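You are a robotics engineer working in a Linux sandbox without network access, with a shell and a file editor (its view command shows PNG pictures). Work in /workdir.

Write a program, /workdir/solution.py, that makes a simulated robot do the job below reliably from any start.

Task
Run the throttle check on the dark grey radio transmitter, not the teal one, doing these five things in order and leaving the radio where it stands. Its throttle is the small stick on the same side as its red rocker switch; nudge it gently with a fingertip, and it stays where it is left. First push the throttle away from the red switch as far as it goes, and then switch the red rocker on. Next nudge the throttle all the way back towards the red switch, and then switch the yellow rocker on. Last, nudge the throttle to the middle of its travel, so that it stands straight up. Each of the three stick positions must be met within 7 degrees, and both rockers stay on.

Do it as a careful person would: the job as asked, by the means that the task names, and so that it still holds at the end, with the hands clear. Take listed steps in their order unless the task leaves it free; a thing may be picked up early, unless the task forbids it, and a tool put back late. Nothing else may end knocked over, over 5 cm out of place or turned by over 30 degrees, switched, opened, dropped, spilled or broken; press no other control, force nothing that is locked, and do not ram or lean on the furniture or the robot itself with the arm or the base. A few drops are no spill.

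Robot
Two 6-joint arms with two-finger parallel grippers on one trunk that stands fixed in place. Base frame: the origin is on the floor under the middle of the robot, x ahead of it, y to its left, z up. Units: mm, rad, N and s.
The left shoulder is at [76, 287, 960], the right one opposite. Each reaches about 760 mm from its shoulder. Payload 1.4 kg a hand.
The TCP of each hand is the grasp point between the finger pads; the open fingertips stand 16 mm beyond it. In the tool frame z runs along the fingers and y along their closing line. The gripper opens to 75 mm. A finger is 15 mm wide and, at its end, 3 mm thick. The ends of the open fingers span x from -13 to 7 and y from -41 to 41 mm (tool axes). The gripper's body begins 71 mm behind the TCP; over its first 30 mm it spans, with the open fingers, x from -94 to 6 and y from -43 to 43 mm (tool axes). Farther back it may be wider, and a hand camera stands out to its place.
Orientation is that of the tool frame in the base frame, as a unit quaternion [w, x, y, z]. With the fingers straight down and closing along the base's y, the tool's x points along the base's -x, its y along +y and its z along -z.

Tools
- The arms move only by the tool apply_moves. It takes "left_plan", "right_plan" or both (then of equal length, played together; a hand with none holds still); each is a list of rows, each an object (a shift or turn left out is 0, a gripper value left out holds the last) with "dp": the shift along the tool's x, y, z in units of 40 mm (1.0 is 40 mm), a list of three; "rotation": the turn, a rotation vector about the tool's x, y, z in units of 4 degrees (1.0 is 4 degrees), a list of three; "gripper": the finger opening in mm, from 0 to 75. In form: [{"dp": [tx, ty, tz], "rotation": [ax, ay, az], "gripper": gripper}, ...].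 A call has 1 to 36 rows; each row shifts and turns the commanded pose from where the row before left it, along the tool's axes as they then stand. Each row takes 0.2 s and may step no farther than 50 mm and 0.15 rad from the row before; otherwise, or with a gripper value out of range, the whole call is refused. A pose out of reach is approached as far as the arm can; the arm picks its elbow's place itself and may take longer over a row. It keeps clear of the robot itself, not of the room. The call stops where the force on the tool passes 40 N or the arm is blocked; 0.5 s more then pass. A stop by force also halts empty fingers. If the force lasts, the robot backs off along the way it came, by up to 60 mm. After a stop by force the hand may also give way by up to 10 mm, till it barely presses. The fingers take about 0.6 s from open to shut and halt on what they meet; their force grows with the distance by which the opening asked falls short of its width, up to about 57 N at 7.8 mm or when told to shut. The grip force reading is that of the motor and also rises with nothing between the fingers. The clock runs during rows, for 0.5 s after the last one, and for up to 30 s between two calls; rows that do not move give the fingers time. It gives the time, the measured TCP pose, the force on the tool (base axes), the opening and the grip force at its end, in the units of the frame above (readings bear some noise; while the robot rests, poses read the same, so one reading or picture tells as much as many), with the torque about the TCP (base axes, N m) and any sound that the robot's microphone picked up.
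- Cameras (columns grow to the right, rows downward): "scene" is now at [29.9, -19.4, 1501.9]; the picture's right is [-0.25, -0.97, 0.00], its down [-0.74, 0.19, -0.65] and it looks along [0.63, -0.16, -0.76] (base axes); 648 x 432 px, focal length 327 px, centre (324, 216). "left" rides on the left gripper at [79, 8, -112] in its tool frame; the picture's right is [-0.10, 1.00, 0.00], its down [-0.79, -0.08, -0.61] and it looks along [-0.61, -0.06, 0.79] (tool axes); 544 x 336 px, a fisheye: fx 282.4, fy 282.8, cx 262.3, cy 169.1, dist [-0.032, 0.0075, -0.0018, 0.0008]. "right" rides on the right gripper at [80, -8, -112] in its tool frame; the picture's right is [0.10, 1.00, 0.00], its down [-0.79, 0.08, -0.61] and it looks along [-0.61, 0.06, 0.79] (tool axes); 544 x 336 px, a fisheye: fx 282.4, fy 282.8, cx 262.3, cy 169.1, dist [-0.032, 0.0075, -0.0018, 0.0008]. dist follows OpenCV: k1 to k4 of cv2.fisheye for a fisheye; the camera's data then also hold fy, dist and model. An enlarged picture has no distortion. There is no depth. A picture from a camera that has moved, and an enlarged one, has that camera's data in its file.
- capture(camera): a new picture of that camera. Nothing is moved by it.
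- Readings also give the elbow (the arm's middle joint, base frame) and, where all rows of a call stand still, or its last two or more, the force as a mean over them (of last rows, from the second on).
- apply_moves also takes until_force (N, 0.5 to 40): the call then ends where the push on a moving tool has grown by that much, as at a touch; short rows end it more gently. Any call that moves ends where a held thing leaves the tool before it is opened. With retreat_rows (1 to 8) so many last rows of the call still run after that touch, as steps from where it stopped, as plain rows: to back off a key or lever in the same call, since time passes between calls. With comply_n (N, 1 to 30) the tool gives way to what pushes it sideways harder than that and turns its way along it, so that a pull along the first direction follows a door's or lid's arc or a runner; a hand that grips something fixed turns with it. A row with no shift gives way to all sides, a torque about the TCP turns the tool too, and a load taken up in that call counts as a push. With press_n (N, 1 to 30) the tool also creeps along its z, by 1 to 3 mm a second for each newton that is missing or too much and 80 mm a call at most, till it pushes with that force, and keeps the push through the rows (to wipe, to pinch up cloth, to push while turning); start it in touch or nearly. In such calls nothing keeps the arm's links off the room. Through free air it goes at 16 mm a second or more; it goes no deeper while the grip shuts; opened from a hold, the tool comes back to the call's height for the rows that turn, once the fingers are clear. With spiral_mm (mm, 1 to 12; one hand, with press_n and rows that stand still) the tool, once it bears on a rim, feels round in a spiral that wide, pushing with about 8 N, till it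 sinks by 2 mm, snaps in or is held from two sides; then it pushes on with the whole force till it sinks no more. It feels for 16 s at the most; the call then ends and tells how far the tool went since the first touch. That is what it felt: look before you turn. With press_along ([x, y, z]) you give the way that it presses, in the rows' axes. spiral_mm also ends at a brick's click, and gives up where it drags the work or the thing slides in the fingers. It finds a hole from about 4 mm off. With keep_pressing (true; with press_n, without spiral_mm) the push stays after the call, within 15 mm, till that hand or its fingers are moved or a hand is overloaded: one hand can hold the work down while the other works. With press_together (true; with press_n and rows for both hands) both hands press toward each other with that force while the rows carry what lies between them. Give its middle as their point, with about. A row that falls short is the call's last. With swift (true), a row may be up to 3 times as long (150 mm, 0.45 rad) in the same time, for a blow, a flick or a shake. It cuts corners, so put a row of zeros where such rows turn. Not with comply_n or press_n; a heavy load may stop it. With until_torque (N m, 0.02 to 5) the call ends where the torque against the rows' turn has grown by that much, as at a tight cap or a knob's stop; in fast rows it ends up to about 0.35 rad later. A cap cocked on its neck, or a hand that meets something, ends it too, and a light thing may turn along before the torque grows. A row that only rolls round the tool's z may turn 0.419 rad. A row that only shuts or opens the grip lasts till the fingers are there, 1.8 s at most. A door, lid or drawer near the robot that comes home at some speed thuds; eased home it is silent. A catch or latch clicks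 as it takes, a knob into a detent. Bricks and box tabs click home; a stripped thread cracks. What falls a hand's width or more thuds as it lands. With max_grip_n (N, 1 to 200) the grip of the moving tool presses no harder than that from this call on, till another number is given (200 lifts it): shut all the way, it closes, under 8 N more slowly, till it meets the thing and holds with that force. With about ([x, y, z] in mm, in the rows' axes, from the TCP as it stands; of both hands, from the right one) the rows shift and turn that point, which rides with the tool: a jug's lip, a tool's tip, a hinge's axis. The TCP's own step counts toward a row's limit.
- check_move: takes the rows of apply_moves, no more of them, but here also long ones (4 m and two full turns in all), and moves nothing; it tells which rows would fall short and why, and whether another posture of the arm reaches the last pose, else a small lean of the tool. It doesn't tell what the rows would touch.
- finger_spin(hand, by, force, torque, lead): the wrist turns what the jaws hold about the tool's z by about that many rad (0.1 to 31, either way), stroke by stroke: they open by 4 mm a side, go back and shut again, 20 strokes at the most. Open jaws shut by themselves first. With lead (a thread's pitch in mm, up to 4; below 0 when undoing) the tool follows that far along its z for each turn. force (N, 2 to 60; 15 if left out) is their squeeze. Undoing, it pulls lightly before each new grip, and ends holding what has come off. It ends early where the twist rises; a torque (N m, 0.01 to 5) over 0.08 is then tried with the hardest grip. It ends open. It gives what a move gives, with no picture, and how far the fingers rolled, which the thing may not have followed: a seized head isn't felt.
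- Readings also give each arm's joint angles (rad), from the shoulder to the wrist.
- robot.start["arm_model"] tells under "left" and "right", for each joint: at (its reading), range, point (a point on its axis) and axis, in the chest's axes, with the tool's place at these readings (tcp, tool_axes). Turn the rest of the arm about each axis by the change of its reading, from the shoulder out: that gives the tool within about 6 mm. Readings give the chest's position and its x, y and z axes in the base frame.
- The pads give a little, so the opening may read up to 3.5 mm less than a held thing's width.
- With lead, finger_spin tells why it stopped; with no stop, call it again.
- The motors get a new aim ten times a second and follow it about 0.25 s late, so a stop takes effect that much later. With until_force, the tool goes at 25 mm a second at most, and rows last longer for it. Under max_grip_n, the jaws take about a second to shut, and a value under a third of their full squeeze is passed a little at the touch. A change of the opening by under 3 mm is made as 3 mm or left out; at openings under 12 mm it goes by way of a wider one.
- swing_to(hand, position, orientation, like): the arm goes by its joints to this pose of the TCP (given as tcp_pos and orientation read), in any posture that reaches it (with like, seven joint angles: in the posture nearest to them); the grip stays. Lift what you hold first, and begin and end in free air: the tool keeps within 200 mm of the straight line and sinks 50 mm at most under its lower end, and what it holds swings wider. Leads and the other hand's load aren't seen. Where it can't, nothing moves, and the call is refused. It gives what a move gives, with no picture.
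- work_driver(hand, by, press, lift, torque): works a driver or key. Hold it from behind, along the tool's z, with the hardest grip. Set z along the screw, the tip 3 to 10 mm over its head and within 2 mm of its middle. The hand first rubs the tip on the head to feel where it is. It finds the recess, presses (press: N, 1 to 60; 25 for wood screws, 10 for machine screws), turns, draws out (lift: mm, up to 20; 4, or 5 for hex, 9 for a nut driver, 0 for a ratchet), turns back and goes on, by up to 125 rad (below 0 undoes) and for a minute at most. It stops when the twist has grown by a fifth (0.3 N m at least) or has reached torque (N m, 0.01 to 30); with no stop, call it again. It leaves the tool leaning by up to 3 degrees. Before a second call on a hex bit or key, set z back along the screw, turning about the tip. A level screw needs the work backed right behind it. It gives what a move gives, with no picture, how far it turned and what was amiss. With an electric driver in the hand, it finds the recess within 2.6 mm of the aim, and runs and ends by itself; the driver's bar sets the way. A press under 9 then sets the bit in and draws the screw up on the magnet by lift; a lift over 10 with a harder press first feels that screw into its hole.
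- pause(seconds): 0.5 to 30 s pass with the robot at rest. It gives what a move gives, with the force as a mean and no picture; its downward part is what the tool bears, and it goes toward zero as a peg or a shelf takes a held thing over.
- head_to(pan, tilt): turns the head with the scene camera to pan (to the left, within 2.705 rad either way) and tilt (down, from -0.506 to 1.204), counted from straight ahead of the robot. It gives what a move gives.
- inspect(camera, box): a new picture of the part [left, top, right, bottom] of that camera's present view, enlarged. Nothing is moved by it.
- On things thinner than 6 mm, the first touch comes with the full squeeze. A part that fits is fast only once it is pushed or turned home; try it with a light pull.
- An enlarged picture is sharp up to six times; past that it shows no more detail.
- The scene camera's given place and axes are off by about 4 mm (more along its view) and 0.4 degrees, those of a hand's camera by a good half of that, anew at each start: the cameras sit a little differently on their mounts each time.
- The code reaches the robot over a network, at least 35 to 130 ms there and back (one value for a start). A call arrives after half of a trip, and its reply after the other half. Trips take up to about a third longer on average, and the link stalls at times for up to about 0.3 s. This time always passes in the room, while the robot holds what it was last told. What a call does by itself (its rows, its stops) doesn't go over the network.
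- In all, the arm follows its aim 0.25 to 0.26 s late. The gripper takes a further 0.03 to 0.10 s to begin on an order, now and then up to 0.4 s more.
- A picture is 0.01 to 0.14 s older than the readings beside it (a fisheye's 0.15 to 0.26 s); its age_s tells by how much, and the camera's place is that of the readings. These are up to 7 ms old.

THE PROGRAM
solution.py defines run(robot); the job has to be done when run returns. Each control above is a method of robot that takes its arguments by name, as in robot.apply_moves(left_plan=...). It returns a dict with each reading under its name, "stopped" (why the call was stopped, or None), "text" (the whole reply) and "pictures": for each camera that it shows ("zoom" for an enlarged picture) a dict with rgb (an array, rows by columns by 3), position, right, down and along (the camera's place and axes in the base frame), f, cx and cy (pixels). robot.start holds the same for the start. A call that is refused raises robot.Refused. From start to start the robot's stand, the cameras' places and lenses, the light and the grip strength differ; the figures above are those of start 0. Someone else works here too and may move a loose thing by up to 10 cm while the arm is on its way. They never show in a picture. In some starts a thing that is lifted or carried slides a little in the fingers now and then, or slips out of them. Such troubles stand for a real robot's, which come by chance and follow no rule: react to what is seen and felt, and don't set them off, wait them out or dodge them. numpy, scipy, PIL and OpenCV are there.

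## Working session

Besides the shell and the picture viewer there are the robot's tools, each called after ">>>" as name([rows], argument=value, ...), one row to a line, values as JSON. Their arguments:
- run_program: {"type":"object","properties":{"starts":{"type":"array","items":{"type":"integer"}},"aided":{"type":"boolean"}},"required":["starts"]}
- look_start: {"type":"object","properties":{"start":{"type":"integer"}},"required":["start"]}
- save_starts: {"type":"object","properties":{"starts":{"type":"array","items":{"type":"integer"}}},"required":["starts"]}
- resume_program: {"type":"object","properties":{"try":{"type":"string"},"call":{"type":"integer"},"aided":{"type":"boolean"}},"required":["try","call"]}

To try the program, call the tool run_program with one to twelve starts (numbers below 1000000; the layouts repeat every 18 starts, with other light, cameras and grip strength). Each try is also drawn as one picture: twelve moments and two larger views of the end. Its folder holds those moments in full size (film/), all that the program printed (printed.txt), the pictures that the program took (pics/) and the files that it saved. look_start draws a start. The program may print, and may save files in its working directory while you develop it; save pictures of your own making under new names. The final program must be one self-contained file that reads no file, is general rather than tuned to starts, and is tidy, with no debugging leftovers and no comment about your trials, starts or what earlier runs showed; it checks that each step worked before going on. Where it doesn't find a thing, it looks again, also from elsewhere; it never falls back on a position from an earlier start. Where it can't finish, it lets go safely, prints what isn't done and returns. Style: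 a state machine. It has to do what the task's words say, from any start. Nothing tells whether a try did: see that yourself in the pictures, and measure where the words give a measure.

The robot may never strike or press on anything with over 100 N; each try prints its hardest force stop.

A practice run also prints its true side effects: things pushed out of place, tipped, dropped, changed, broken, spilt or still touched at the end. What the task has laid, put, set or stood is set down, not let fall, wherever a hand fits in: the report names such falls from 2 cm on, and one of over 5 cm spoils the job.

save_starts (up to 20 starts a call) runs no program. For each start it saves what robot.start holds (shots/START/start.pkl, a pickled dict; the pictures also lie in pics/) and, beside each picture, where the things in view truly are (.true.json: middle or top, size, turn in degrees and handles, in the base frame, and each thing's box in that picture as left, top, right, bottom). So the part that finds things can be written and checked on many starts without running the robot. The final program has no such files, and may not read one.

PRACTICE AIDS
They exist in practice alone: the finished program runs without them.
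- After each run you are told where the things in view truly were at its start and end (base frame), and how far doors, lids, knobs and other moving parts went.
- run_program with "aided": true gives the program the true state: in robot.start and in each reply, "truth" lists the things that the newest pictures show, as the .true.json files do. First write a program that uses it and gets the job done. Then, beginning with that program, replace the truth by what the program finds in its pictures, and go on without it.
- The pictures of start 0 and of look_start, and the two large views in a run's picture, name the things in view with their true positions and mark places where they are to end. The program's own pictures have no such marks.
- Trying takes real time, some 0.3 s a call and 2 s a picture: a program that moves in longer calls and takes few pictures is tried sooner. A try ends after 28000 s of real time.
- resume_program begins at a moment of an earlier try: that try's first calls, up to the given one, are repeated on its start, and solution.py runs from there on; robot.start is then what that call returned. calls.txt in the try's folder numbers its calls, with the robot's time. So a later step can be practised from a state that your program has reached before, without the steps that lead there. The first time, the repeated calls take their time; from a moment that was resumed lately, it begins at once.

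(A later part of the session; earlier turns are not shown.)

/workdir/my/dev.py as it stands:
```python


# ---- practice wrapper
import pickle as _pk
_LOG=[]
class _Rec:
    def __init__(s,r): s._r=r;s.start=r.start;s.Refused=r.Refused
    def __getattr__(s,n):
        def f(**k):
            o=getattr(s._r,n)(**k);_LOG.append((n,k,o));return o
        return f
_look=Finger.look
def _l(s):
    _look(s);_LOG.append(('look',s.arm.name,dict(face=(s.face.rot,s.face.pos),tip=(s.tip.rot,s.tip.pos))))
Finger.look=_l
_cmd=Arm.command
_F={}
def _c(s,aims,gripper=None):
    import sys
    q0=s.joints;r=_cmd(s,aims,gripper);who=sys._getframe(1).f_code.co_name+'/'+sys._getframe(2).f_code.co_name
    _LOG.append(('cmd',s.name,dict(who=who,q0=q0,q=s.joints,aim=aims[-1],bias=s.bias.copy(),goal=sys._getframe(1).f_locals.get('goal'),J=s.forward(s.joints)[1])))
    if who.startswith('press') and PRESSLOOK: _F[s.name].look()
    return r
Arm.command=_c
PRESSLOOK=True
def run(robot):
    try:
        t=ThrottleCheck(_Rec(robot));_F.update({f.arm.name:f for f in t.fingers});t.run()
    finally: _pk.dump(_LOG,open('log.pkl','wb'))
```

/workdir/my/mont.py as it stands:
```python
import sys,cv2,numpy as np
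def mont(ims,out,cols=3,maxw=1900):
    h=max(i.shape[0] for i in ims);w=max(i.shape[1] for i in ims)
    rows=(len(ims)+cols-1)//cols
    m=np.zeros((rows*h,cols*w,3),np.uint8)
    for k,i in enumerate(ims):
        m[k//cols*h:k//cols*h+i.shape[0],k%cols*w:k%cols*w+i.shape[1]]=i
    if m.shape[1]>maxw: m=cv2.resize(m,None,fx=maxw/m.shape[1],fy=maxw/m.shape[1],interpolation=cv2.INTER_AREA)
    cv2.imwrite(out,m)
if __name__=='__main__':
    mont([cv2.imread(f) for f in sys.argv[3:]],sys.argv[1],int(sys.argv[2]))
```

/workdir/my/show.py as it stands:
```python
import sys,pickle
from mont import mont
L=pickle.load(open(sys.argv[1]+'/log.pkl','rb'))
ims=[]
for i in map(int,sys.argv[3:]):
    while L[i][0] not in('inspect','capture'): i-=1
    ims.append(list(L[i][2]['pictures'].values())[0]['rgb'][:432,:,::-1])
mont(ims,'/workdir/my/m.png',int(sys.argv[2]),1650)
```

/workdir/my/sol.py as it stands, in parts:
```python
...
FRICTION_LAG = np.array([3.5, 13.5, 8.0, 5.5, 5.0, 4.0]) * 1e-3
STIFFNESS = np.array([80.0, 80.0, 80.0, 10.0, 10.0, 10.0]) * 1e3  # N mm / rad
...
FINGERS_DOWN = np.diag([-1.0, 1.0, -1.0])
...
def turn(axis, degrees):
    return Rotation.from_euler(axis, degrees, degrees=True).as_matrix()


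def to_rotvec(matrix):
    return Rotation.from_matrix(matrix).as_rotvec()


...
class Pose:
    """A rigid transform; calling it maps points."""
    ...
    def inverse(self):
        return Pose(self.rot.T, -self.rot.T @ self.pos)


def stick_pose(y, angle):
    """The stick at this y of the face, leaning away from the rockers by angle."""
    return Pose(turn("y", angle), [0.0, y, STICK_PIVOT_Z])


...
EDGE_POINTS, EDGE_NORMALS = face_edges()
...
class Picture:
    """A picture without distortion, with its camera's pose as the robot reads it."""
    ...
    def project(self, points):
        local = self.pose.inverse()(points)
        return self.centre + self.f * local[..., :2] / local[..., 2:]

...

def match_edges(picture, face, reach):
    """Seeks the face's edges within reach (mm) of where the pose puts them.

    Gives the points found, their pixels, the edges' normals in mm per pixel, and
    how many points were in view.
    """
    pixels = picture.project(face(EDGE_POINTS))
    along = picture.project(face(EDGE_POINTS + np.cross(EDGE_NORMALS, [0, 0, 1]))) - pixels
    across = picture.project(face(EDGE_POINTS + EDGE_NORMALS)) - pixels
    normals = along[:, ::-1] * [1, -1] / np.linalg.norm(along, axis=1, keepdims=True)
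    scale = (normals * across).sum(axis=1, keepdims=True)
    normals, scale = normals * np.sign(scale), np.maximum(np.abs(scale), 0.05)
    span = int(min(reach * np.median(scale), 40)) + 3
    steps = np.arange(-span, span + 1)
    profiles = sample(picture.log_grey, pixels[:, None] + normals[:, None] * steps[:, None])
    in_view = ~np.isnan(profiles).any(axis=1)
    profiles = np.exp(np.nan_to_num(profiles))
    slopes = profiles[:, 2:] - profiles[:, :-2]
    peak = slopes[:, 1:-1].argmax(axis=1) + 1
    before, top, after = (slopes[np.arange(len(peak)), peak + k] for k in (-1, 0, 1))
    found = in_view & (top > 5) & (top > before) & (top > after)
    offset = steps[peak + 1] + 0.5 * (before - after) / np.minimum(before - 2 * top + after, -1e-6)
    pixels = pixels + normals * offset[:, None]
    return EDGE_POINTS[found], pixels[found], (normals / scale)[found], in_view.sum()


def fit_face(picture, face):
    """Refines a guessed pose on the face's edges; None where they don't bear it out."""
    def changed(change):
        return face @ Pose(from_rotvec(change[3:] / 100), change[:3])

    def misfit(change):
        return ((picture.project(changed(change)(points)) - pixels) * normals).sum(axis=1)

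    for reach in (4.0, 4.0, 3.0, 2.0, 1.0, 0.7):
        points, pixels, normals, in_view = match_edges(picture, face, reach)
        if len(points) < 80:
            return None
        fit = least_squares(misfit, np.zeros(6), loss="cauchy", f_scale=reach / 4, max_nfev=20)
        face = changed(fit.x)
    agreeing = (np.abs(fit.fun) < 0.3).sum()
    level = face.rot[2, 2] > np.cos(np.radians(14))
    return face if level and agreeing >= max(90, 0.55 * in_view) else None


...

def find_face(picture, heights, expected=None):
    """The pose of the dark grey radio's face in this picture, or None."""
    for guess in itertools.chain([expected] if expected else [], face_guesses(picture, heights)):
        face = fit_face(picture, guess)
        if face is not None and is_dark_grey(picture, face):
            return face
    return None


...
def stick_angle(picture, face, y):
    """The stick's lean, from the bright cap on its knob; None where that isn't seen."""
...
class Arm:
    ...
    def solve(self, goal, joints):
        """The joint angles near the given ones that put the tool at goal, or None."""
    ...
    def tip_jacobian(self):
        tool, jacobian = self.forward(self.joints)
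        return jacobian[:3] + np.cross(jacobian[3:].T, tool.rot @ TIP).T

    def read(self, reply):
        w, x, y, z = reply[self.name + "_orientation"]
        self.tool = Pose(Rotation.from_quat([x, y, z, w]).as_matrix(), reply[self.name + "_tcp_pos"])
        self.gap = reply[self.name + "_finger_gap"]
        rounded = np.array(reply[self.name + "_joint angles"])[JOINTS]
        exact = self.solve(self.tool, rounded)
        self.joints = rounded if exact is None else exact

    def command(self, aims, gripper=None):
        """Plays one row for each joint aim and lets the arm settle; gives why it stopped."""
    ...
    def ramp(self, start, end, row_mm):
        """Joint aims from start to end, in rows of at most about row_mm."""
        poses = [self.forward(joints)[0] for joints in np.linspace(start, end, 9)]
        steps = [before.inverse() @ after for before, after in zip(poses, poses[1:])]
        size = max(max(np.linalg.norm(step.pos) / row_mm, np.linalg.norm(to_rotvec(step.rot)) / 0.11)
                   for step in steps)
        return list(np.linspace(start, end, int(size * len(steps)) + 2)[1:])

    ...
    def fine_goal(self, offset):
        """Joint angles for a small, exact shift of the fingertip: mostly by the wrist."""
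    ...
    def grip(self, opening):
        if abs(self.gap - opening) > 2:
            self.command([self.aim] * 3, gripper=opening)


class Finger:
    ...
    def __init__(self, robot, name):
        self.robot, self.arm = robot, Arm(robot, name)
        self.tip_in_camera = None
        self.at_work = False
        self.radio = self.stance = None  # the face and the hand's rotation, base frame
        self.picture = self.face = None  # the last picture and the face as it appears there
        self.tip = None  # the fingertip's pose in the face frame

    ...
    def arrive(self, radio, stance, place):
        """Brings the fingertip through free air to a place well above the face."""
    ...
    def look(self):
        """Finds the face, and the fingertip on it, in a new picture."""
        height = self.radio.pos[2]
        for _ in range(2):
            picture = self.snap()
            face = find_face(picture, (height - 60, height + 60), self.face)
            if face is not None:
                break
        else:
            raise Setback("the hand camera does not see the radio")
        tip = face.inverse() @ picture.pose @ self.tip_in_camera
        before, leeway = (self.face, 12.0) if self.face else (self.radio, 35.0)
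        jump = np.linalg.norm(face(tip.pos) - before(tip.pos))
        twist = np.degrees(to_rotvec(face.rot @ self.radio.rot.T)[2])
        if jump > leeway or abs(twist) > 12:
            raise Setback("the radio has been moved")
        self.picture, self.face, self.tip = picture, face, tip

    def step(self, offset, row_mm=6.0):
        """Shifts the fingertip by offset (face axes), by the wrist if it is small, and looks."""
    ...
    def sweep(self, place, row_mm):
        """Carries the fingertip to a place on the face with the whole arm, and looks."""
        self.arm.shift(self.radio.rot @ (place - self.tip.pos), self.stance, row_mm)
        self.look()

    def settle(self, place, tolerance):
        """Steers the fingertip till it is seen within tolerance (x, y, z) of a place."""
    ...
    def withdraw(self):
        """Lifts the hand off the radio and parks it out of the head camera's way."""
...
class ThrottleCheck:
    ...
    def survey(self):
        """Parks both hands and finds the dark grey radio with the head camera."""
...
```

```bash
cd /workdir/my; python rep.py ../runs/009_start0 | grep ' l ' | sed 's/tau\[[^]]*\]//; s/press_push.*aim/aim/; s/miss.*//' | cut -c1-200
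```

```text
52 l [ 9.9 65.1 57.9] stick -13.4-13.0 move/arrive 
56 l [ 7.9 41.4 44.6] stick -13.4-13.0 move/shift 
60 l [ 8.3 41.  29.7] stick -13.4-13.0 move/shift 
64 l [ 5.6 41.2 17.2] stick -13.4-13.1 move/step 
68 l [ 8.6 40.9 19.9] stick -13.4-13.1 move/step 
72 l [ 7.8 40.8 20. ] stick -13.4-13.1 move/step 
76 l [ 7.9 40.7 21.2] stick -13.4-13.1 move/step 
80 l [ 8.7 41.  22. ] stick -13.4-13.1 move/step 
84 l [ 5.3 41.7 23.6] stick -13.4-13.1 aim-q[  1. -16.   1.   1.  -8.   1.] []
88 l [ 0.2 42.4 23.3] stick -13.4-13.1 aim-q[-1. 10. -3. -2. -9. -1.] []
92 l [-0.9 42.  24.2] stick -13.4-13.2 aim-q[ 1.  6. 10.  4. -8.  1.] []
96 l [-1.  42.  24.7] stick -13.4-13.2 aim-q[  0.  10.   8.  16. -18.  -5.] []
100 l [-1.1 42.  24.9] stick -13.4-13.2 aim-q[  4.  12.   8.  37. -20.  -7.] []
104 l [-1.2 42.  25.1] stick -13.6-13.2 aim-q[  6.  14.  10.  49. -26.  -9.] []
108 l [-1.2 42.  25.1] stick -13.6-13.2 aim-q[  9.  13.  17.  62. -31. -11.] []
112 l [-1.2 41.9 25. ] stick -13.6-13.2 aim-q[ 11.  17.  13.  86. -35. -14.] []
116 l [-1.3 41.9 25. ] stick -13.6-13.2 aim-q[ 14.  16.  21.  96. -41. -17.] []
120 l [-1.2 41.8 25. ] stick -13.6-13.3 aim-q[ 16.  18.  23. 111. -46. -20.] []
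124 l [-1.  41.7 25.2] stick -13.6-13.3 stroke/_exp
128 l [ 3.5 41.3 23.6] stick -13.8-13.6 move/shift 
132 l [ 5.8 40.8 47.7] stick -14.0-13.6 move/shift 
136 l [-22.4  42.2  44.1] stick -13.6-13.6 move/shift 
140 l [-22.9  40.5  34.1] stick -13.8-13.6 move/shift 
144 l [-22.6  39.9  28.5] stick -13.8-13.6 move/shift 
148 l [-23.   40.6  27.4] stick -13.8-13.6 move/step 
152 l [-21.4  40.5  25.5] stick -13.8-13.6 aim-q[ 1.  7. -1. -4.  9.  2.] []
156 l [-17.2  40.4  27.2] stick -14.0-13.6 aim-q[  0. -19.   8. -16.   9.   2.] []
160 l [-17.1  40.9  27.1] stick -13.4-13.6 aim-q[ -0.   7.   2. -19.  12.   2.] []
164 l [-17.   40.9  27.1] stick -13.2-13.5 aim-q[ -1.   8.  -1. -32.  19.   4.] []
168 l [-17.   40.9  27.1] stick -13.2-13.5 aim-q[ -2.   5.  -0. -52.  26.   7.] []
172 l [-17.   40.9  27.1] stick -13.4-13.5 aim-q[ -6.   4.  -3. -67.  32.  11.] []
176 l [-17.   40.9  27.1] stick -13.4-13.5 aim-q[ -9.   1.  -4. -83.  38.  16.] []
180 l [-16.9  40.9  27. ] stick -13.8-13.5 aim-q[-12.   3. -13. -93.  40.  17.] []
184 l [-16.9  40.9  27. ] stick -13.2-13.4 aim-q[ -14.   -0.  -12. -112.   49.   19.] []
188 l [-16.9  40.9  27. ] stick -13.2-13.4 aim-q[ -15.    0.  -19. -123.   56.   23.] []
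192 l [-17.   41.1  27.5] stick -13.4-13.4 stroke/_exp
196 l [-21.4  41.8  27.3] stick -13.4-13.3 move/step 
200 l [-24.   42.   50.5] stick -13.4-13.3 move/shift 
```

```bash
cd /workdir; cat > my/exp.py <<'E'
def _exp(t):
    t.survey();L,R=t.fingers
    st=t.radio.rot@turn('y',-22)@turn('x',33)@FINGERS_DOWN
    R.arrive(t.radio,st,np.array([-30,12,58.]))
    R.settle(np.array([-28,16,20.]),(3,3,4));R.settle(np.array([-28,18,8.]),(2,2,2))
    a=R.arm;travel=a.fine_goal(np.array([0,0,-(R.tip.pos[2]-2.5)]))-a.joints
    base=a.joints+travel+a.bias;Jt=a.tip_jacobian()
    a.command(a.ramp(a.aim,base+np.sign(travel)*FRICTION_LAG,4));R.look()
    def hold(F,C=0):
        bend=Jt.T@[C,0,-F]/STIFFNESS
        a.command(a.ramp(a.aim,base+bend+np.clip(bend,-FRICTION_LAG,FRICTION_LAG),10))
    for F in (10,25): hold(F)
    b=L.arm
    def press_push(d,F):
        J=b.tip_jacobian();dq=np.zeros(6);idx=[1,3,4]
        dq[idx]=np.linalg.solve(J[:,idx],d)
        b.command(b.ramp(b.aim,b.joints+dq+b.bias+np.sign(dq)*FRICTION_LAG+J.T@[F,0,0]/STIFFNESS,3))
    def stroke(way,x,z):
        L.settle(np.array([x,41,44.]),(2,2.5,4));L.sweep(np.array([x,41,z+6]),5);L.settle(np.array([x,41,z]),(3,2.5,2.))
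        F=0;o=L.face.pos;C=0
        for i in range(26):
            p=L.tip.pos;e=np.array([0,41,z])-p
            if abs(max(F-2,0)*.8-C)>2: C=max(F-2,0)*.8;hold(25,-way*C)
            press_push([way*4,.5*e[1],.5*e[2]],way*F)
            s=stick_angle(L.picture,L.face,45)
            print('%.1f %s'%(F,(L.face.pos-o).round(0)),end='; ')
            F=max(0,F+0.35*(4-way*(L.tip.pos[0]-p[0])))
            if s and way*s>23 or F>22 or np.linalg.norm(L.face.pos-o)>14+F: break
        for k in (.66,.33,0):
            hold(25,-way*C*k);press_push([0,0,0],way*F*k)
        L.step(np.array([-way*5.,0,0]));L.sweep(L.tip.pos+[-way*3,0,25],8)
    try:
        st=t.radio.rot@turn('y',-10)@turn('x',-28)@turn('z',80)@FINGERS_DOWN
        L.arrive(t.radio,st,np.array([0,60,58.]))
        stroke(1,-24,22.)
    finally:
        L.withdraw();hold(0);R.withdraw()
ThrottleCheck.run=_exp
E
sed -i 's/max(90, 0.55 \* in_view)/max(90, 0.45 * in_view)/' my/sol.py
cat my/sol.py my/dev.py my/exp.py > solution.py
```

```text
(no output)
```

>>> run_program(starts=[0], aided=true)

```text
start 0: the program crashed; ended at 55 s after 39 calls; force stops 0; side effects: none; picture: runs/010_start0/film.png
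truly, at the start (base frame, mm): radio throttle stick middle [535.0, 45.0, 800.0], turned to -13.0 degrees (shut -26.0, open 26.0); radio power switch middle [492.0, 52.0, 783.0], turned to -7.0 degrees (shut -7.0, open 7.0); radio arm switch middle [492.0, -52.0, 783.0], turned to -7.0 degrees (shut -7.0, open 7.0); radio power switch middle [492.0, -248.0, 783.0], turned to -7.0 degrees (shut -7.0, open 7.0); radio roll stick middle [542.0, -45.0, 801.0], turned to 0.0 degrees (shut -26.0, open 26.0); radio throttle stick middle [529.0, -255.0, 797.0], turned to -26.0 degrees (shut -26.0, open 26.0); battery pack middle [470.0, 200.0, 759.0], turned 0.0 degrees; radio transmitter middle [533.0, 0.0, 759.0], turned -90.0 degrees; radio arm switch middle [492.0, -352.0, 783.0], turned to -7.0 degrees (shut -7.0, open 7.0); radio transmitter middle [533.0, -300.0, 759.0], turned -90.0 degrees; radio roll stick middle [542.0, -345.0, 801.0], turned to 0.0 degrees (shut -26.0, open 26.0); sign stand middle [473.0, 400.0, 781.0], turned -90.0 degrees; battery pack middle [610.0, 200.0, 762.0], turned -6.0 degrees
truly, at the end (base frame, mm): radio throttle stick middle [535.0, 45.0, 800.0], turned to -13.1 degrees (shut -26.0, open 26.0); radio power switch middle [492.0, 52.0, 783.0], turned to -7.0 degrees (shut -7.0, open 7.0); radio arm switch middle [492.0, -52.0, 783.0], turned to -7.0 degrees (shut -7.0, open 7.0); radio power switch middle [492.0, -248.0, 783.0], turned to -7.0 degrees (shut -7.0, open 7.0); radio arm switch middle [492.0, -352.0, 783.0], turned to -7.0 degrees (shut -7.0, open 7.0); sign stand middle [473.0, 400.0, 781.0], turned -90.0 degrees; battery pack middle [470.0, 200.0, 759.0], turned 0.0 degrees; radio throttle stick middle [529.0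, -255.0, 797.0], turned to -26.0 degrees (shut -26.0, open 26.0); radio roll stick middle [542.0, -345.0, 801.0], turned to 0.0 degrees (shut -26.0, open 26.0); radio transmitter middle [533.0, -300.0, 759.0], turned -90.0 degrees; radio roll stick middle [542.0, -45.0, 801.0], turned to 0.0 degrees (shut -26.0, open 26.0); battery pack middle [610.0, 200.0, 762.0], turned -6.0 degrees
truly, parts that move: radio throttle stick turns from -26 (shut) to 26 (open) degrees: -13 at the start, -13.1 to -13 on the way, -13.1 at the end; radio power switch turns from -7 (shut) to 7 (open) degrees: -7 at the start, -7 to -7 on the way, -7 at the end; radio arm switch turns from -7 (shut) to 7 (open) degrees: -7 at the start, -7 to -7 on the way, -7 at the end; radio power switch turns from -7 (shut) to 7 (open) degrees: -7 at the start, -7 to -7 on the way, -7 at the end; radio roll stick turns from -26 (shut) to 26 (open) degrees: 0 at the start, 0 to 0 on the way, 0 at the end; radio throttle stick turns from -26 (shut) to 26 (open) degrees: -26 at the start, -26 to -26 on the way, -26 at the end; radio arm switch turns from -7 (shut) to 7 (open) degrees: -7 at the start, -7 to -7 on the way, -7 at the end; radio roll stick turns from -26 (shut) to 26 (open) degrees: 0 at the start, 0 to 0 on the way, 0 at the end
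Traceback (most recent call last):
  File "solution.py", line 853, in run
    t=ThrottleCheck(_Rec(robot));_F.update({f.arm.name:f for f in t.fingers});t.run()
                                                                              ~~~~~^^
  File "solution.py", line 889, in _exp
    stroke(1,-24,22.)
    ~~~~~~^^^^^^^^^^^
  File "solution.py", line 873, in stroke
    L.settle(np.array([x,41,44.]),(2,2.5,4));L.sweep(np.array([x,41,z+6]),5);L.settle(np.array([x,41,z]),(3,2.5,2.))
    ~~~~~~~~^^^^^^^^^^^^^^^^^^^^^^^^^^^^^^^^
  File "solution.py", line 583, in settle
    self.step(error)
    ~~~~~~~~~^^^^^^^
  File "solution.py", line 568, in step
    self.look()
    ~~~~~~~~~^^
  File "solution.py", line 839, in _l
    _look(s);_LOG.append(('look',s.arm.name,dict(face=(s.face.rot,s.face.pos),tip=(s.tip.rot,s.tip.pos))))
    ~~~~~^^^
  File "solution.py", line 549, in look
    raise Setback("the hand camera does not see the radio")
<run_path>.Setback: the hand camera does not see the radio
```

```bash
cd /workdir/my; python rep.py ../runs/010_start0 | grep ' l ' | sed 's/tau.*//; s/press_push.stroke//; s/miss.*//' | cut -c1-200
```

```text
52 l [ 9.3 64.6 57.8] stick -13.6-13.0 move/arrive 
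```

```bash
cd /workdir/my; python show.py ../runs/010_start0 3 30 52 56
```

```text
(no output)
```

View /workdir/my/m.png

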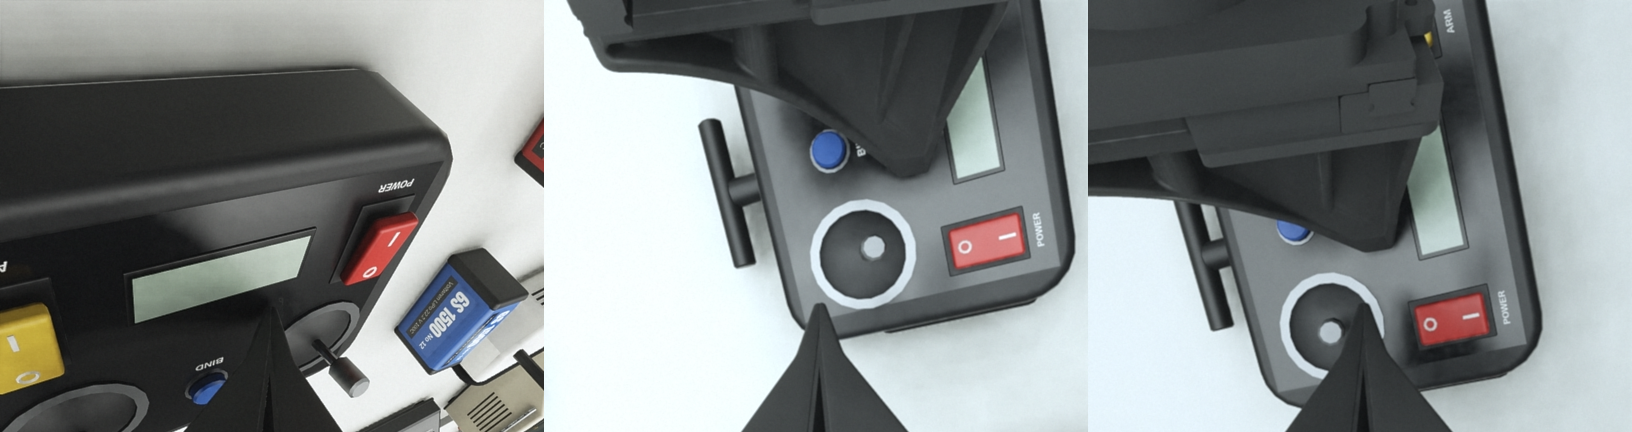

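```bash
cd /workdir/my; python - <<'E'
import re
s=open('sol.py').read()
s=s.replace('''def match_edges(picture, face, reach):
    """Seeks the face's edges within reach (mm) of where the pose puts them.
''','''def match_edges(picture, face, reach, half):
    """Seeks the face's edges within reach (mm) of where the pose puts them.
''')
s=s.replace('''    pixels = picture.project(face(EDGE_POINTS))
    along = picture.project(face(EDGE_POINTS + np.cross(EDGE_NORMALS, [0, 0, 1]))) - pixels
    across = picture.project(face(EDGE_POINTS + EDGE_NORMALS)) - pixels
''','''    used = half * EDGE_POINTS[:, 1] >= 0
    points, normals = EDGE_POINTS[used], EDGE_NORMALS[used]
    pixels = picture.project(face(points))
    along = picture.project(face(points + np.cross(normals, [0, 0, 1]))) - pixels
    across = picture.project(face(points + normals)) - pixels
''')
s=s.replace('return EDGE_POINTS[found], pixels','return points[found], pixels')
s=s.replace('def fit_face(picture, face):','def fit_face(picture, face, half):')
s=s.replace('match_edges(picture, face, reach)\n','match_edges(picture, face, reach, half)\n')
s=s.replace('if len(points) < 80:','if len(points) < 60:')
s=s.replace('max(90, 0.45 * in_view)','max(60 if half else 90, 0.5 * in_view)')
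s=s.replace('def find_face(picture, heights, expected=None):','def find_face(picture, heights, expected=None, half=0):')
s=s.replace('face = fit_face(picture, guess)','face = fit_face(picture, guess, half)')
s=s.replace('find_face(picture, (height - 60, height + 60), self.face)','find_face(picture, (height - 60, height + 60), self.face, self.half)')
s=s.replace('''        self.at_work = False
        self.radio =''','''        self.at_work = False
        self.half = 0  # the sign of y on the half of the face in view, or 0 for all of it
        self.radio =''')
open('sol.py','w').write(s)
E
cat > half.py <<'E'
import sys,pickle
from rep import *
for run in sys.argv[1:]:
  L=pickle.load(open(run+'/log.pkl','rb'));prev=None;E=[];bad=0
  for i,(n,k,o) in enumerate(L):
    if n=='inspect':
        pic=o
        if k['camera']=='left' and prev and L[i+1][0]!='look':
            F=find_face(Picture(o['pictures']['zoom']),(700,850),prev,1);print('lost',i,F and F.pos)
    if n=='look' and k=='left':
        P=Picture(pic['pictures']['zoom']);F0=Pose(*o['face']);tip=F0(o['tip'][1])
        F=find_face(P,(700,850),prev,1);prev=F0
        if F is None: bad+=1;continue
        a,b=stick_angle(P,F,45),stick_angle(P,F0,45)
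        E.append([*(F.inverse()(tip)-o['tip'][1]),*np.degrees(to_rotvec(F.rot@F0.rot.T)),(a-b) if a and b else np.nan])
  E=np.array(E);np.set_printoptions(precision=2);print(run,len(E),bad,np.nanmean(E,0),np.nanstd(E,0))
E
python half.py ../runs/007_start0 ../runs/009_start0 ../runs/010_start0
```

```text
../runs/007_start0 21 0 [-0.   -0.   -0.07 -0.06  0.06  0.01 -0.02] [0.01 0.01 0.02 0.04 0.01 0.01 0.06]
../runs/009_start0 38 0 [-0.02 -0.03 -0.06 -0.08  0.04 -0.01 -0.07] [0.04 0.04 0.05 0.06 0.08 0.01 0.19]
lost 55 [543.39  -8.5  782.04]
lost 56 [543.39  -8.59 782.12]
../runs/010_start0 1 0 [ 0.02  0.1  -0.06  0.1  -0.02 -0.    0.  ] [0. 0. 0. 0. 0. 0. 0.]
```

```bash
cd /workdir; sed -i 's/    b=L.arm$/    b=L.arm;L.half=1/' my/exp.py; cat my/sol.py my/dev.py my/exp.py > solution.py
```

```text
(no output)
```

>>> run_program(starts=[0], aided=true)

```text
start 0: the program crashed; ended at 96 s after 83 calls; force stops 0; side effects: none; picture: runs/011_start0/film.png
truly, at the start (base frame, mm): radio throttle stick middle [535.0, 45.0, 800.0], turned to -13.0 degrees (shut -26.0, open 26.0); radio power switch middle [492.0, 52.0, 783.0], turned to -7.0 degrees (shut -7.0, open 7.0); radio arm switch middle [492.0, -52.0, 783.0], turned to -7.0 degrees (shut -7.0, open 7.0); radio power switch middle [492.0, -248.0, 783.0], turned to -7.0 degrees (shut -7.0, open 7.0); radio roll stick middle [542.0, -45.0, 801.0], turned to 0.0 degrees (shut -26.0, open 26.0); radio throttle stick middle [529.0, -255.0, 797.0], turned to -26.0 degrees (shut -26.0, open 26.0); battery pack middle [470.0, 200.0, 759.0], turned 0.0 degrees; radio transmitter middle [533.0, 0.0, 759.0], turned -90.0 degrees; radio arm switch middle [492.0, -352.0, 783.0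], turned to -7.0 degrees (shut -7.0, open 7.0); radio transmitter middle [533.0, -300.0, 759.0], turned -90.0 degrees; radio roll stick middle [542.0, -345.0, 801.0], turned to 0.0 degrees (shut -26.0, open 26.0); sign stand middle [473.0, 400.0, 781.0], turned -90.0 degrees; battery pack middle [610.0, 200.0, 762.0], turned -6.0 degrees
truly, at the end (base frame, mm): radio throttle stick middle [523.0, 39.0, 800.0], turned to -11.6 degrees (shut -26.0, open 26.0); radio power switch middle [480.0, 50.0, 783.0], turned to -7.0 degrees (shut -7.0, open 7.0); radio arm switch middle [470.0, -53.0, 783.0], turned to -7.0 degrees (shut -7.0, open 7.0); battery pack middle [470.0, 200.0, 759.0], turned 0.0 degrees; sign stand middle [473.0, 400.0, 781.0], turned -90.0 degrees; battery pack middle [610.0, 200.0, 762.0], turned -6.0 degrees; radio bind button middle [529.0, -7.0, 781.0], slid to -0.0 (shut 0.0, open 3.0); radio transmitter middle [516.0, -6.0, 759.0], turned -96.0 degrees; radio power switch middle [492.0, -248.0, 783.0], turned to -7.0 degrees (shut -7.0, open 7.0); radio arm switch middle [492.0, -352.0, 783.0], turned to -7.0 degrees (shut -7.0, open 7.0); video goggles middle [677.0, 358.0, 789.0], turned -80.0 degrees; radio roll stick middle [520.0, -51.0, 801.0], turned to -0.1 degrees (shut -26.0, open 26.0); radio throttle stick middle [529.0, -255.0, 797.0], turned to -26.0 degrees (shut -26.0, open 26.0); radio roll stick middle [542.0, -345.0, 801.0], turned to 0.0 degrees (shut -26.0, open 26.0); radio transmitter middle [533.0, -300.0, 759.0], turned -90.0 degrees; quadcopter nose right motor middle [790.0, 72.0, 766.0], turned to 0.0 degrees (shut 0.0, open 360.0)
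truly, parts that move: radio throttle stick turns from -26 (shut) to 26 (open) degrees: -13 at the start, -13.1 to -11.9 on the way, -11.9 at the end; radio power switch turns from -7 (shut) to 7 (open) degrees: -7 at the start, -7 to -7 on the way, -7 at the end; radio arm switch turns from -7 (shut) to 7 (open) degrees: -7 at the start, -7 to -7 on the way, -7 at the end; radio power switch turns from -7 (shut) to 7 (open) degrees: -7 at the start, -7 to -7 on the way, -7 at the end; radio roll stick turns from -26 (shut) to 26 (open) degrees: 0 at the start, 0 to 0 on the way, 0 at the end; radio throttle stick turns from -26 (shut) to 26 (open) degrees: -26 at the start, -26 to -26 on the way, -26 at the end; radio arm switch turns from -7 (shut) to 7 (open) degrees: -7 at the start, -7 to -7 on the way, -7 at the end; radio roll stick turns from -26 (shut) to 26 (open) degrees: 0 at the start, 0 to 0 on the way, 0 at the end
0.0 [0. 1. 0.]; 0.0 [ 1.  1. -0.]; 0.6 [ 2.  2. -0.]; 2.0 [ 3.  3. -0.]; 3.3 [ 4.  4. -0.]; 4.7 [ 4.  5. -0.]; 6.1 [ 5.  6. -0.]; 7.5 [ 5.  6. -0.]; 8.8 [6. 6. 0.]; 10.2 [6. 7. 0.]; 11.6 [7. 7. 0.]; 12.9 [7. 8. 0.]; 14.3 [8. 8. 0.]; 15.6 [1. 3. 1.]; 17.0 [4. 3. 1.]; Traceback (most recent call last):
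  File "<frozen runpy>", line 203, in _run_module_as_main
  File "<frozen runpy>", line 88, in _run_code
  File "solution.py", line 856, in run
    t=ThrottleCheck(_Rec(robot));_F.update({f.arm.name:f for f in t.fingers});t.run()
                                                                              ~~~~~^^
  File "solution.py", line 892, in _exp
    stroke(1,-24,22.)
    ~~~~~~^^^^^^^^^^^
  File "solution.py", line 881, in stroke
    press_push([way*4,.5*e[1],.5*e[2]],way*F)
    ~~~~~~~~~~^^^^^^^^^^^^^^^^^^^^^^^^^^^^^^^
  File "solution.py", line 874, in press_push
    b.command(b.ramp(b.aim,b.joints+dq+b.bias+np.sign(dq)*FRICTION_LAG+J.T@[F,0,0]/STIFFNESS,3))
    ~~~~~~~~~^^^^^^^^^^^^^^^^^^^^^^^^^^^^^^^^^^^^^^^^^^^^^^^^^^^^^^^^^^^^^^^^^^^^^^^^^^^^^^^^^^^
  File "solution.py", line 850, in _c
    if who.startswith('press') and PRESSLOOK: _F[s.name].look()
                                              ~~~~~~~~~~~~~~~^^
  File "solution.py", line 842, in _l
    _look(s);_LOG.append(('look',s.arm.name,dict(face=(s.face.rot,s.face.pos),tip=(s.tip.rot,s.tip.pos))))
    ~~~~~^^^
  File "solution.py", line 552, in look
    raise Setback("the hand camera does not see the radio")
<run_path>.Setback: the hand camera does not see the radio
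```

```bash
cd /workdir/my; python rep.py ../runs/011_start0 | grep ' l ' | sed 's/tau.*//; s/press_push.stroke//; s/miss.*//' | cut -c1-200
```

```text
52 l [ 7.5 65.7 55.8] stick -13.6-13.0 move/arrive 
56 l [-26.4  41.4  40.9] stick -13.4-13.1 move/shift 
60 l [-23.7  40.7  41.4] stick -13.4-13.1 move/step 
64 l [-27.4  41.6  25.7] stick -13.2-13.1 move/shift 
68 l [-23.5  40.7  22.9] stick -13.6-13.1 move/step 
72 l [-18.8  40.1  22.5] stick -13.4-13.1  F[1.3, -0.6, -0.1] 
76 l [-16.4  40.   22.7] stick -13.0-13.0  F[-3.7, 0.8, 1.4] 
80 l [-16.4  40.   22.6] stick -13.0-13.0  F[-3.5, 1.5, 2.0] 
84 l [-16.4  40.   22.6] stick -12.8-13.0  F[-2.5, -0.1, 1.8] 
88 l [-16.3  39.9  22.6] stick -12.8-12.9  F[0.5, 0.4, 2.4] 
94 l [-16.2  39.9  22.5] stick -13.2-12.9  F[-2.3, 0.5, 1.8] 
98 l [-16.2  39.9  22.5] stick -13.2-12.9  F[-8.6, 1.4, 1.4] 
104 l [-16.1  39.9  22.5] stick -13.0-12.8  F[-11.5, 2.3, 2.3] 
108 l [-16.   39.9  22.5] stick -13.0-12.7  F[-3.3, -0.5, 1.8] 
114 l [-15.9  39.9  22.4] stick -12.8-12.6  F[-11.8, 1.4, 1.9] 
118 l [-15.8  40.   22.4] stick -12.8-12.5  F[-12.7, 1.0, 1.8] 
124 l [-15.6  39.9  22.4] stick -12.6-12.4  F[-9.5, -0.2, 3.0] 
128 l [-15.5  40.   22.5] stick -12.4-12.1  F[-15.5, 2.0, 2.5] 
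134 l [-15.4  42.3  21.7] stick -11.8-11.9  F[-1.2, 0.4, 0.6] 
138 l [-15.2  42.2  23. ] stick -11.8-11.9  F[-4.0, 0.3, 0.5] 
```

```bash
cd /workdir; cat > my/exp.py <<'E'
def _exp(t):
    t.survey();L,R=t.fingers
    st=t.radio.rot@turn('y',-22)@turn('x',33)@FINGERS_DOWN
    R.arrive(t.radio,st,np.array([-30,5,58.]))
    R.settle(np.array([-28,5,20.]),(3,3,4));R.settle(np.array([-28,5,8.]),(2,2,2))
    a=R.arm;travel=a.fine_goal(np.array([0,0,-(R.tip.pos[2]-2.5)]))-a.joints
    base=a.joints+travel+a.bias;Jt=a.tip_jacobian()
    a.command(a.ramp(a.aim,base+np.sign(travel)*FRICTION_LAG,4));R.look()
    def hold(F,C=0):
        bend=Jt.T@[C,0,-F]/STIFFNESS
        a.command(a.ramp(a.aim,base+bend+np.clip(bend,-FRICTION_LAG,FRICTION_LAG),10))
    hold(22)
    b=L.arm;L.half=1
    def say(n):
        T=[x['now'] for x in [o for m,k,o in _LOG if m=='inspect'][-1]['truth'] if x['name']=='radio throttle stick' and abs(x['centre'][1]-L.face.pos[1])<100]
        print(n,L.tip.pos.round(),T[:1],end='; ');return T[0] if T else -13
    def push(d,F,row=3):
        J=b.tip_jacobian();dq=np.zeros(6);idx=[1,3,4]
        dq[idx]=np.linalg.solve(J[:,idx],d)
        b.command(b.ramp(b.aim,b.joints+dq+b.bias+np.sign(dq)*FRICTION_LAG+J.T@F/STIFFNESS,row));L.look()
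    def rim(s): return stick_pose(45,s)([-4.8,0,38.5])
    V=lambda *x:np.array(x,float)
    try:
        st=t.radio.rot@turn('y',-10)@turn('x',-28)@turn('z',80)@FINGERS_DOWN
        L.arrive(t.radio,st,V(0,60,58))
        L.settle(V(-25,41,44),(2,2.5,4));L.sweep(V(-25,41,28),5);s=-13
        for row in (8,25):
            L.settle(V(rim(s)[0]-12,41,22),(3,2.5,2.5))
            push([20,0,0],[0,0,0],row);s=say('brisk%d'%row)
        L.settle(V(rim(s)[0]-9,41,16),(3,2.5,2.5))
        push([7,0,0],[1,0,0]);say('touch')
        for d in ([0,0,9],[0,0,-9],[0,5,0],[0,-5,0]):
            push(d,[1,0,0]);s=say('rub%s'%d)
        L.sweep(L.tip.pos+[-8,0,0],5);L.sweep(L.tip.pos+[0,0,25],8);s=say('off')
        top=stick_pose(45,s)([0,0,39.3])
        L.settle(top+[0,0,9],(1,1.5,2));push([0,0,-6],[0,0,-2]);say('top')
        for F in (.5,1.5): push([2,0,0],[F,0,-3]);s=say('drag')
        L.sweep(V(L.tip.pos[0],42,48),8);s=say('off')
        b.grip(30);L.settle(V(rim(s)[0]+5,42,44),(2,2.5,4));L.sweep(V(rim(s)[0]+5,42,22),5);say('open')
        push([10,0,0],[0,0,0]);say('pad')
        for F in (1,3): push([3,0,0],[F,0,0]);say('pad')
        L.sweep(L.tip.pos+[-8,0,0],5);L.sweep(L.tip.pos+[0,0,25],8);s=say('off')
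    except Setback as e: print(e)
    finally:
        L.withdraw();hold(0);R.withdraw()
ThrottleCheck.run=_exp
E
cat my/sol.py my/dev.py my/exp.py > solution.py
```

```text
(no output)
```

>>> run_program(starts=[0,1], aided=true)

```text
start 0: the program ran to its end; ended at 106 s after 95 calls; force stops 0; side effects: none; picture: runs/012_start0/film.png
truly, at the start (base frame, mm): radio throttle stick middle [535.0, 45.0, 800.0], turned to -13.0 degrees (shut -26.0, open 26.0); radio power switch middle [492.0, 52.0, 783.0], turned to -7.0 degrees (shut -7.0, open 7.0); radio arm switch middle [492.0, -52.0, 783.0], turned to -7.0 degrees (shut -7.0, open 7.0); radio power switch middle [492.0, -248.0, 783.0], turned to -7.0 degrees (shut -7.0, open 7.0); radio roll stick middle [542.0, -45.0, 801.0], turned to 0.0 degrees (shut -26.0, open 26.0); radio throttle stick middle [529.0, -255.0, 797.0], turned to -26.0 degrees (shut -26.0, open 26.0); battery pack middle [470.0, 200.0, 759.0], turned 0.0 degrees; radio transmitter middle [533.0, 0.0, 759.0], turned -90.0 degrees; radio arm switch middle [492.0, -352.0, 783.0], turned to -7.0 degrees (shut -7.0, open 7.0); radio transmitter middle [533.0, -300.0, 759.0], turned -90.0 degrees; radio roll stick middle [542.0, -345.0, 801.0], turned to 0.0 degrees (shut -26.0, open 26.0); sign stand middle [473.0, 400.0, 781.0], turned -90.0 degrees; battery pack middle [610.0, 200.0, 762.0], turned -6.0 degrees
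truly, at the end (base frame, mm): radio throttle stick middle [536.0, 45.0, 800.0], turned to -12.1 degrees (shut -26.0, open 26.0); radio power switch middle [493.0, 52.0, 783.0], turned to -7.0 degrees (shut -7.0, open 7.0); radio arm switch middle [492.0, -52.0, 783.0], turned to -7.0 degrees (shut -7.0, open 7.0); radio power switch middle [492.0, -248.0, 783.0], turned to -7.0 degrees (shut -7.0, open 7.0); radio arm switch middle [492.0, -352.0, 783.0], turned to -7.0 degrees (shut -7.0, open 7.0); sign stand middle [473.0, 400.0, 781.0], turned -90.0 degrees; battery pack middle [470.0, 200.0, 759.0], turned 0.0 degrees; radio throttle stick middle [529.0, -255.0, 797.0], turned to -26.0 degrees (shut -26.0, open 26.0); radio roll stick middle [542.0, -345.0, 801.0], turned to 0.0 degrees (shut -26.0, open 26.0); radio transmitter middle [533.0, -300.0, 759.0], turned -90.0 degrees; radio roll stick middle [542.0, -45.0, 801.0], turned to -0.0 degrees (shut -26.0, open 26.0); battery pack middle [610.0, 200.0, 762.0], turned -6.0 degrees
truly, parts that move: radio throttle stick turns from -26 (shut) to 26 (open) degrees: -13 at the start, -13.1 to -12 on the way, -12.1 at the end; radio power switch turns from -7 (shut) to 7 (open) degrees: -7 at the start, -7 to -7 on the way, -7 at the end; radio arm switch turns from -7 (shut) to 7 (open) degrees: -7 at the start, -7 to -7 on the way, -7 at the end; radio power switch turns from -7 (shut) to 7 (open) degrees: -7 at the start, -7 to -7 on the way, -7 at the end; radio roll stick turns from -26 (shut) to 26 (open) degrees: 0 at the start, 0 to 0 on the way, -0 at the end; radio throttle stick turns from -26 (shut) to 26 (open) degrees: -26 at the start, -26 to -26 on the way, -26 at the end; radio arm switch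 turns from -7 (shut) to 7 (open) degrees: -7 at the start, -7 to -7 on the way, -7 at the end; radio roll stick turns from -26 (shut) to 26 (open) degrees: 0 at the start, 0 to 0 on the way, 0 at the end
brisk8 [-16.  40.  23.] [-12.7]; brisk25 [-16.  41.  21.] [-12.5]; touch [-16.  39.  20.] [-12.3]; rub[0, 0, 9] [-16.  39.  26.] [-12.1]; rub[0, 0, -9] [-16.  39.  25.] [-12.1]; rub[0, 5, 0] [-15.  42.  24.] [-12.1]; rub[0, -5, 0] [-15.  42.  25.] [-12.0]; off [-27.  43.  47.] [-12.1]; top [-10.  46.  34.] [-12.1]; drag [-10.  46.  34.] [-12.1]; drag [-10.  46.  34.] [-12.1]; off [-10.  46.  45.] [-12.1]; open [-8. 43. 23.] [-12.1]; pad [-1. 43. 20.] [-12.1]; pad [ 4. 42. 21.] [-12.1]; pad [ 5. 42. 20.] [-12.1]; off [ 1. 43. 48.] [-12.1];

start 1: the program ran to its end; ended at 98 s after 90 calls; force stops 0; side effects: none; picture: runs/012_start1/film.png
truly, at the start (base frame, mm): radio throttle stick middle [485.0, -5.0, 800.0], turned to -13.0 degrees (shut -26.0, open 26.0); radio power switch middle [442.0, 2.0, 783.0], turned to -7.0 degrees (shut -7.0, open 7.0); radio arm switch middle [442.0, -102.0, 783.0], turned to -7.0 degrees (shut -7.0, open 7.0); radio roll stick middle [492.0, -95.0, 801.0], turned to 0.0 degrees (shut -26.0, open 26.0); radio power switch middle [442.0, -298.0, 783.0], turned to -7.0 degrees (shut -7.0, open 7.0); battery pack middle [420.0, 150.0, 759.0], turned 0.0 degrees; radio bind button middle [496.0, -50.0, 781.0], slid to -0.0 (shut 0.0, open 3.0); radio transmitter middle [483.0, -50.0, 759.0], turned -90.0 degrees; radio throttle stick middle [479.0, -305.0, 797.0], turned to -26.0 degrees (shut -26.0, open 26.0); radio bind button middle [496.0, -350.0, 781.0], slid to -0.0 (shut 0.0, open 3.0);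 radio transmitter middle [483.0, -350.0, 759.0], turned -90.0 degrees; radio arm switch middle [442.0, -402.0, 783.0], turned to -7.0 degrees (shut -7.0, open 7.0); radio roll stick middle [492.0, -395.0, 801.0], turned to 0.0 degrees (shut -26.0, open 26.0); sign stand middle [423.0, 350.0, 781.0], turned -90.0 degrees; battery pack middle [560.0, 150.0, 762.0], turned -6.0 degrees
truly, at the end (base frame, mm): radio throttle stick middle [486.0, -5.0, 800.0], turned to -12.1 degrees (shut -26.0, open 26.0); radio power switch middle [442.0, 2.0, 783.0], turned to -7.0 degrees (shut -7.0, open 7.0); radio arm switch middle [442.0, -102.0, 783.0], turned to -7.0 degrees (shut -7.0, open 7.0); radio power switch middle [442.0, -298.0, 783.0], turned to -7.0 degrees (shut -7.0, open 7.0); sign stand middle [423.0, 350.0, 781.0], turned -90.0 degrees; radio throttle stick middle [479.0, -305.0, 797.0], turned to -26.0 degrees (shut -26.0, open 26.0); radio arm switch middle [442.0, -402.0, 783.0], turned to -7.0 degrees (shut -7.0, open 7.0); radio roll stick middle [492.0, -395.0, 801.0], turned to 0.0 degrees (shut -26.0, open 26.0); battery pack middle [420.0, 150.0, 759.0], turned 0.0 degrees; radio transmitter middle [483.0, -350.0, 759.0], turned -90.0 degrees; radio roll stick middle [492.0, -95.0, 801.0], turned to -0.0 degrees (shut -26.0, open 26.0); radio transmitter middle [483.0, -50.0, 759.0], turned -90.0 degrees; radio bind button middle [496.0, -50.0, 781.0], slid to -0.0 (shut 0.0, open 3.0); battery pack middle [560.0, 150.0, 762.0], turned -6.0 degrees; video goggles middle [627.0, 309.0, 789.0], turned -80.0 degrees
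truly, parts that move: radio throttle stick turns from -26 (shut) to 26 (open) degrees: -13 at the start, -13.1 to -12.1 on the way, -12.1 at the end; radio power switch turns from -7 (shut) to 7 (open) degrees: -7 at the start, -7 to -7 on the way, -7 at the end; radio arm switch turns from -7 (shut) to 7 (open) degrees: -7 at the start, -7 to -7 on the way, -7 at the end; radio roll stick turns from -26 (shut) to 26 (open) degrees: 0 at the start, 0 to 0 on the way, -0 at the end; radio power switch turns from -7 (shut) to 7 (open) degrees: -7 at the start, -7 to -7 on the way, -7 at the end; radio bind button slides from 0 (shut) to 3 (open) mm: -0 at the start, -0 to -0 on the way, -0 at the end; radio throttle stick turns from -26 (shut) to 26 (open) degrees: -26 at the start, -26 to -26 on the way, -26 at the end; radio arm switch turns from -7 (shut) to 7 (open) degrees: -7 at the start, -7 to -7 on the way, -7 at the end
brisk8 [-15.  42.  22.] [-12.9]; brisk25 [-16.  39.  24.] [-12.8]; touch [-15.  39.  18.] [-12.6]; rub[0, 0, 9] [-16.  40.  23.] [-12.6]; rub[0, 0, -9] [-15.  40.  18.] [-12.4]; rub[0, 5, 0] [-14.  43.  17.] [-12.4]; rub[0, -5, 0] [-14.  43.  17.] [-12.4]; off [-21.  44.  40.] [-12.4]; top [-9. 46. 33.] [-12.4]; drag [-9. 46. 33.] [-12.4]; drag [-9. 46. 33.] [-12.4]; off [-6. 45. 47.] [-12.4]; open [-8. 42. 21.] [-12.4]; pad [ 0. 43. 18.] [-12.4]; pad [ 5. 42. 18.] [-12.1]; pad [ 6. 42. 17.] [-12.1]; off [ 0. 42. 40.] [-12.1];
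```

```bash
cd /workdir/my; python - <<'E'
import pickle,numpy as np
np.set_printoptions(precision=2,suppress=True,linewidth=200)
L=pickle.load(open('../runs/011_start0/log.pkl','rb'))
for i,(n,k,o) in enumerate(L):
    if i>=119 and i<146 and n=='apply_moves':
        c=L[i+1][2];h=L[i+1][1]
        ex=[l for l in o['text'].split('\n') if not l.startswith(('left_','right_','chest','head','clock'))]
        T=[(t.get('now'),t['centre'],t.get('yaw')) for t in (o.get('truth') or []) if t['name'] in('radio throttle stick','radio transmitter') and t['centre'][1]>-100]
        print(i,h,len(k[h+'_plan']),o['stopped'],o['left_force'],o['right_force'],((c['aim']-c['q'])*1e3).round(),c['q'] if h=='left' else '',T,[e[:160] for e in ex])
E
python show.py ../runs/011_start0 3 128 134 142
```

```text
119 right 3 None [-11.7, 0.3, 2.8] [9.5, 1.6, 22.8] [ 35. 176. 136. 400.  73. -55.]  [(-12.5, [536.0, 45.0, 800.0], None), (None, [533.0, 0.0, 759.0], -90.0)] ["right joints allow a turn about the tool's z of: [1.571, -2.618]"]
121 left 5 None [-9.5, -0.2, 3.0] [10.4, 1.1, 23.8] [ -42.  -10.  -51. -278.  120.   58.] [0.3  0.85 1.46 0.48 1.18 1.83] [(-12.4, [536.0, 45.0, 800.0], None), (None, [533.0, 0.0, 759.0], -90.0)] ["left joints allow a turn about the tool's z of: [4.014, 0.0]"]
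125 left 5 None [-15.5, 2.0, 2.5] [10.1, 1.5, 22.5] [ -46.  -14.  -53. -308.  131.   65.] [0.3  0.85 1.46 0.48 1.18 1.83] [(-12.1, [536.0, 45.0, 800.0], None), (None, [533.0, 0.0, 759.0], -90.0)] ["left joints allow a turn about the tool's z of: [4.014, 0.0]"]
129 right 3 stopped in row 3 (right hand): the arm was blocked (hand on something outside); the commanded pose is now the measured one [0.5, 0.5, 0.7] [-6.0, -3.7, 2.9] [ 46. 202. 133. 537.  62. -66.]  [(-12.0, [534.0, 45.0, 800.0], None), (None, [531.0, 0.0, 759.0], -90.0)] ["right joints allow a turn about the tool's z of: [1.396, -1.047]", 'stops so far: 1', 'stopped in row 3 (right hand): the arm was blocked (hand on something outside); the commanded pose is now the measured one']
131 left 5 None [-1.2, 0.4, 0.6] [-5.8, -3.0, 2.0] [ -52.  -19.  -59. -349.  158.   75.] [0.3  0.85 1.46 0.49 1.16 1.83] [(-11.9, [535.0, 45.0, 800.0], None), (None, [532.0, 0.0, 759.0], -91.0)] ["left joints allow a turn about the tool's z of: [4.014, -0.175]", 'stops so far: 1']
135 left 4 None [-4.0, 0.3, 0.5] [-4.2, -2.3, 1.7] [ -55.  -21.  -57. -361.  144.   75.] [0.3  0.85 1.45 0.49 1.16 1.83] [(-11.9, [539.0, 44.0, 800.0], None), (None, [534.0, 0.0, 759.0], -92.0)] ["left joints allow a turn about the tool's z of: [4.014, -0.175]", 'stops so far: 1']
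139 right 31 stopped in row 31 (right hand): the arm was blocked (hand on something outside); the commanded pose is now the measured one [3.3, 0.3, 0.6] [-7.5, -4.4, 4.4] [ 50. 229.  94. 544.  71. -75.]  [(-11.6, [522.0, 39.0, 800.0], None), (None, [516.0, -5.0, 759.0], -95.0)] ["right joints allow a turn about the tool's z of: [1.396, -1.047]", 'stops so far: 2', 'stopped in row 31 (right hand): the arm was blocked (hand on something outside); the commanded pose is now the measured one']
141 left 6 None [-7.9, 1.4, 0.9] [-4.1, -2.6, 1.8] [ -67.  -20.  -70. -443.  192.   88.] [0.31 0.86 1.45 0.54 1.13 1.82] [(-11.5, [524.0, 39.0, 800.0], None), (None, [517.0, -5.0, 759.0], -96.0)] ["left joints allow a turn about the tool's z of: [4.014, -0.175]", 'stops so far: 2']
145 left 12 None [-2.0, 1.1, -1.6] [-3.4, -1.8, 1.9] [ -45.  -49.  -14. -465.  150.  166.] [0.37 0.82 1.44 1.07 1.01 1.56] [(-11.5, [524.0, 39.0, 800.0], None), (None, [517.0, -5.0, 759.0], -96.0)] ["left joints allow a turn about the tool's z of: [3.665, -0.349]", 'stops so far: 2']
```

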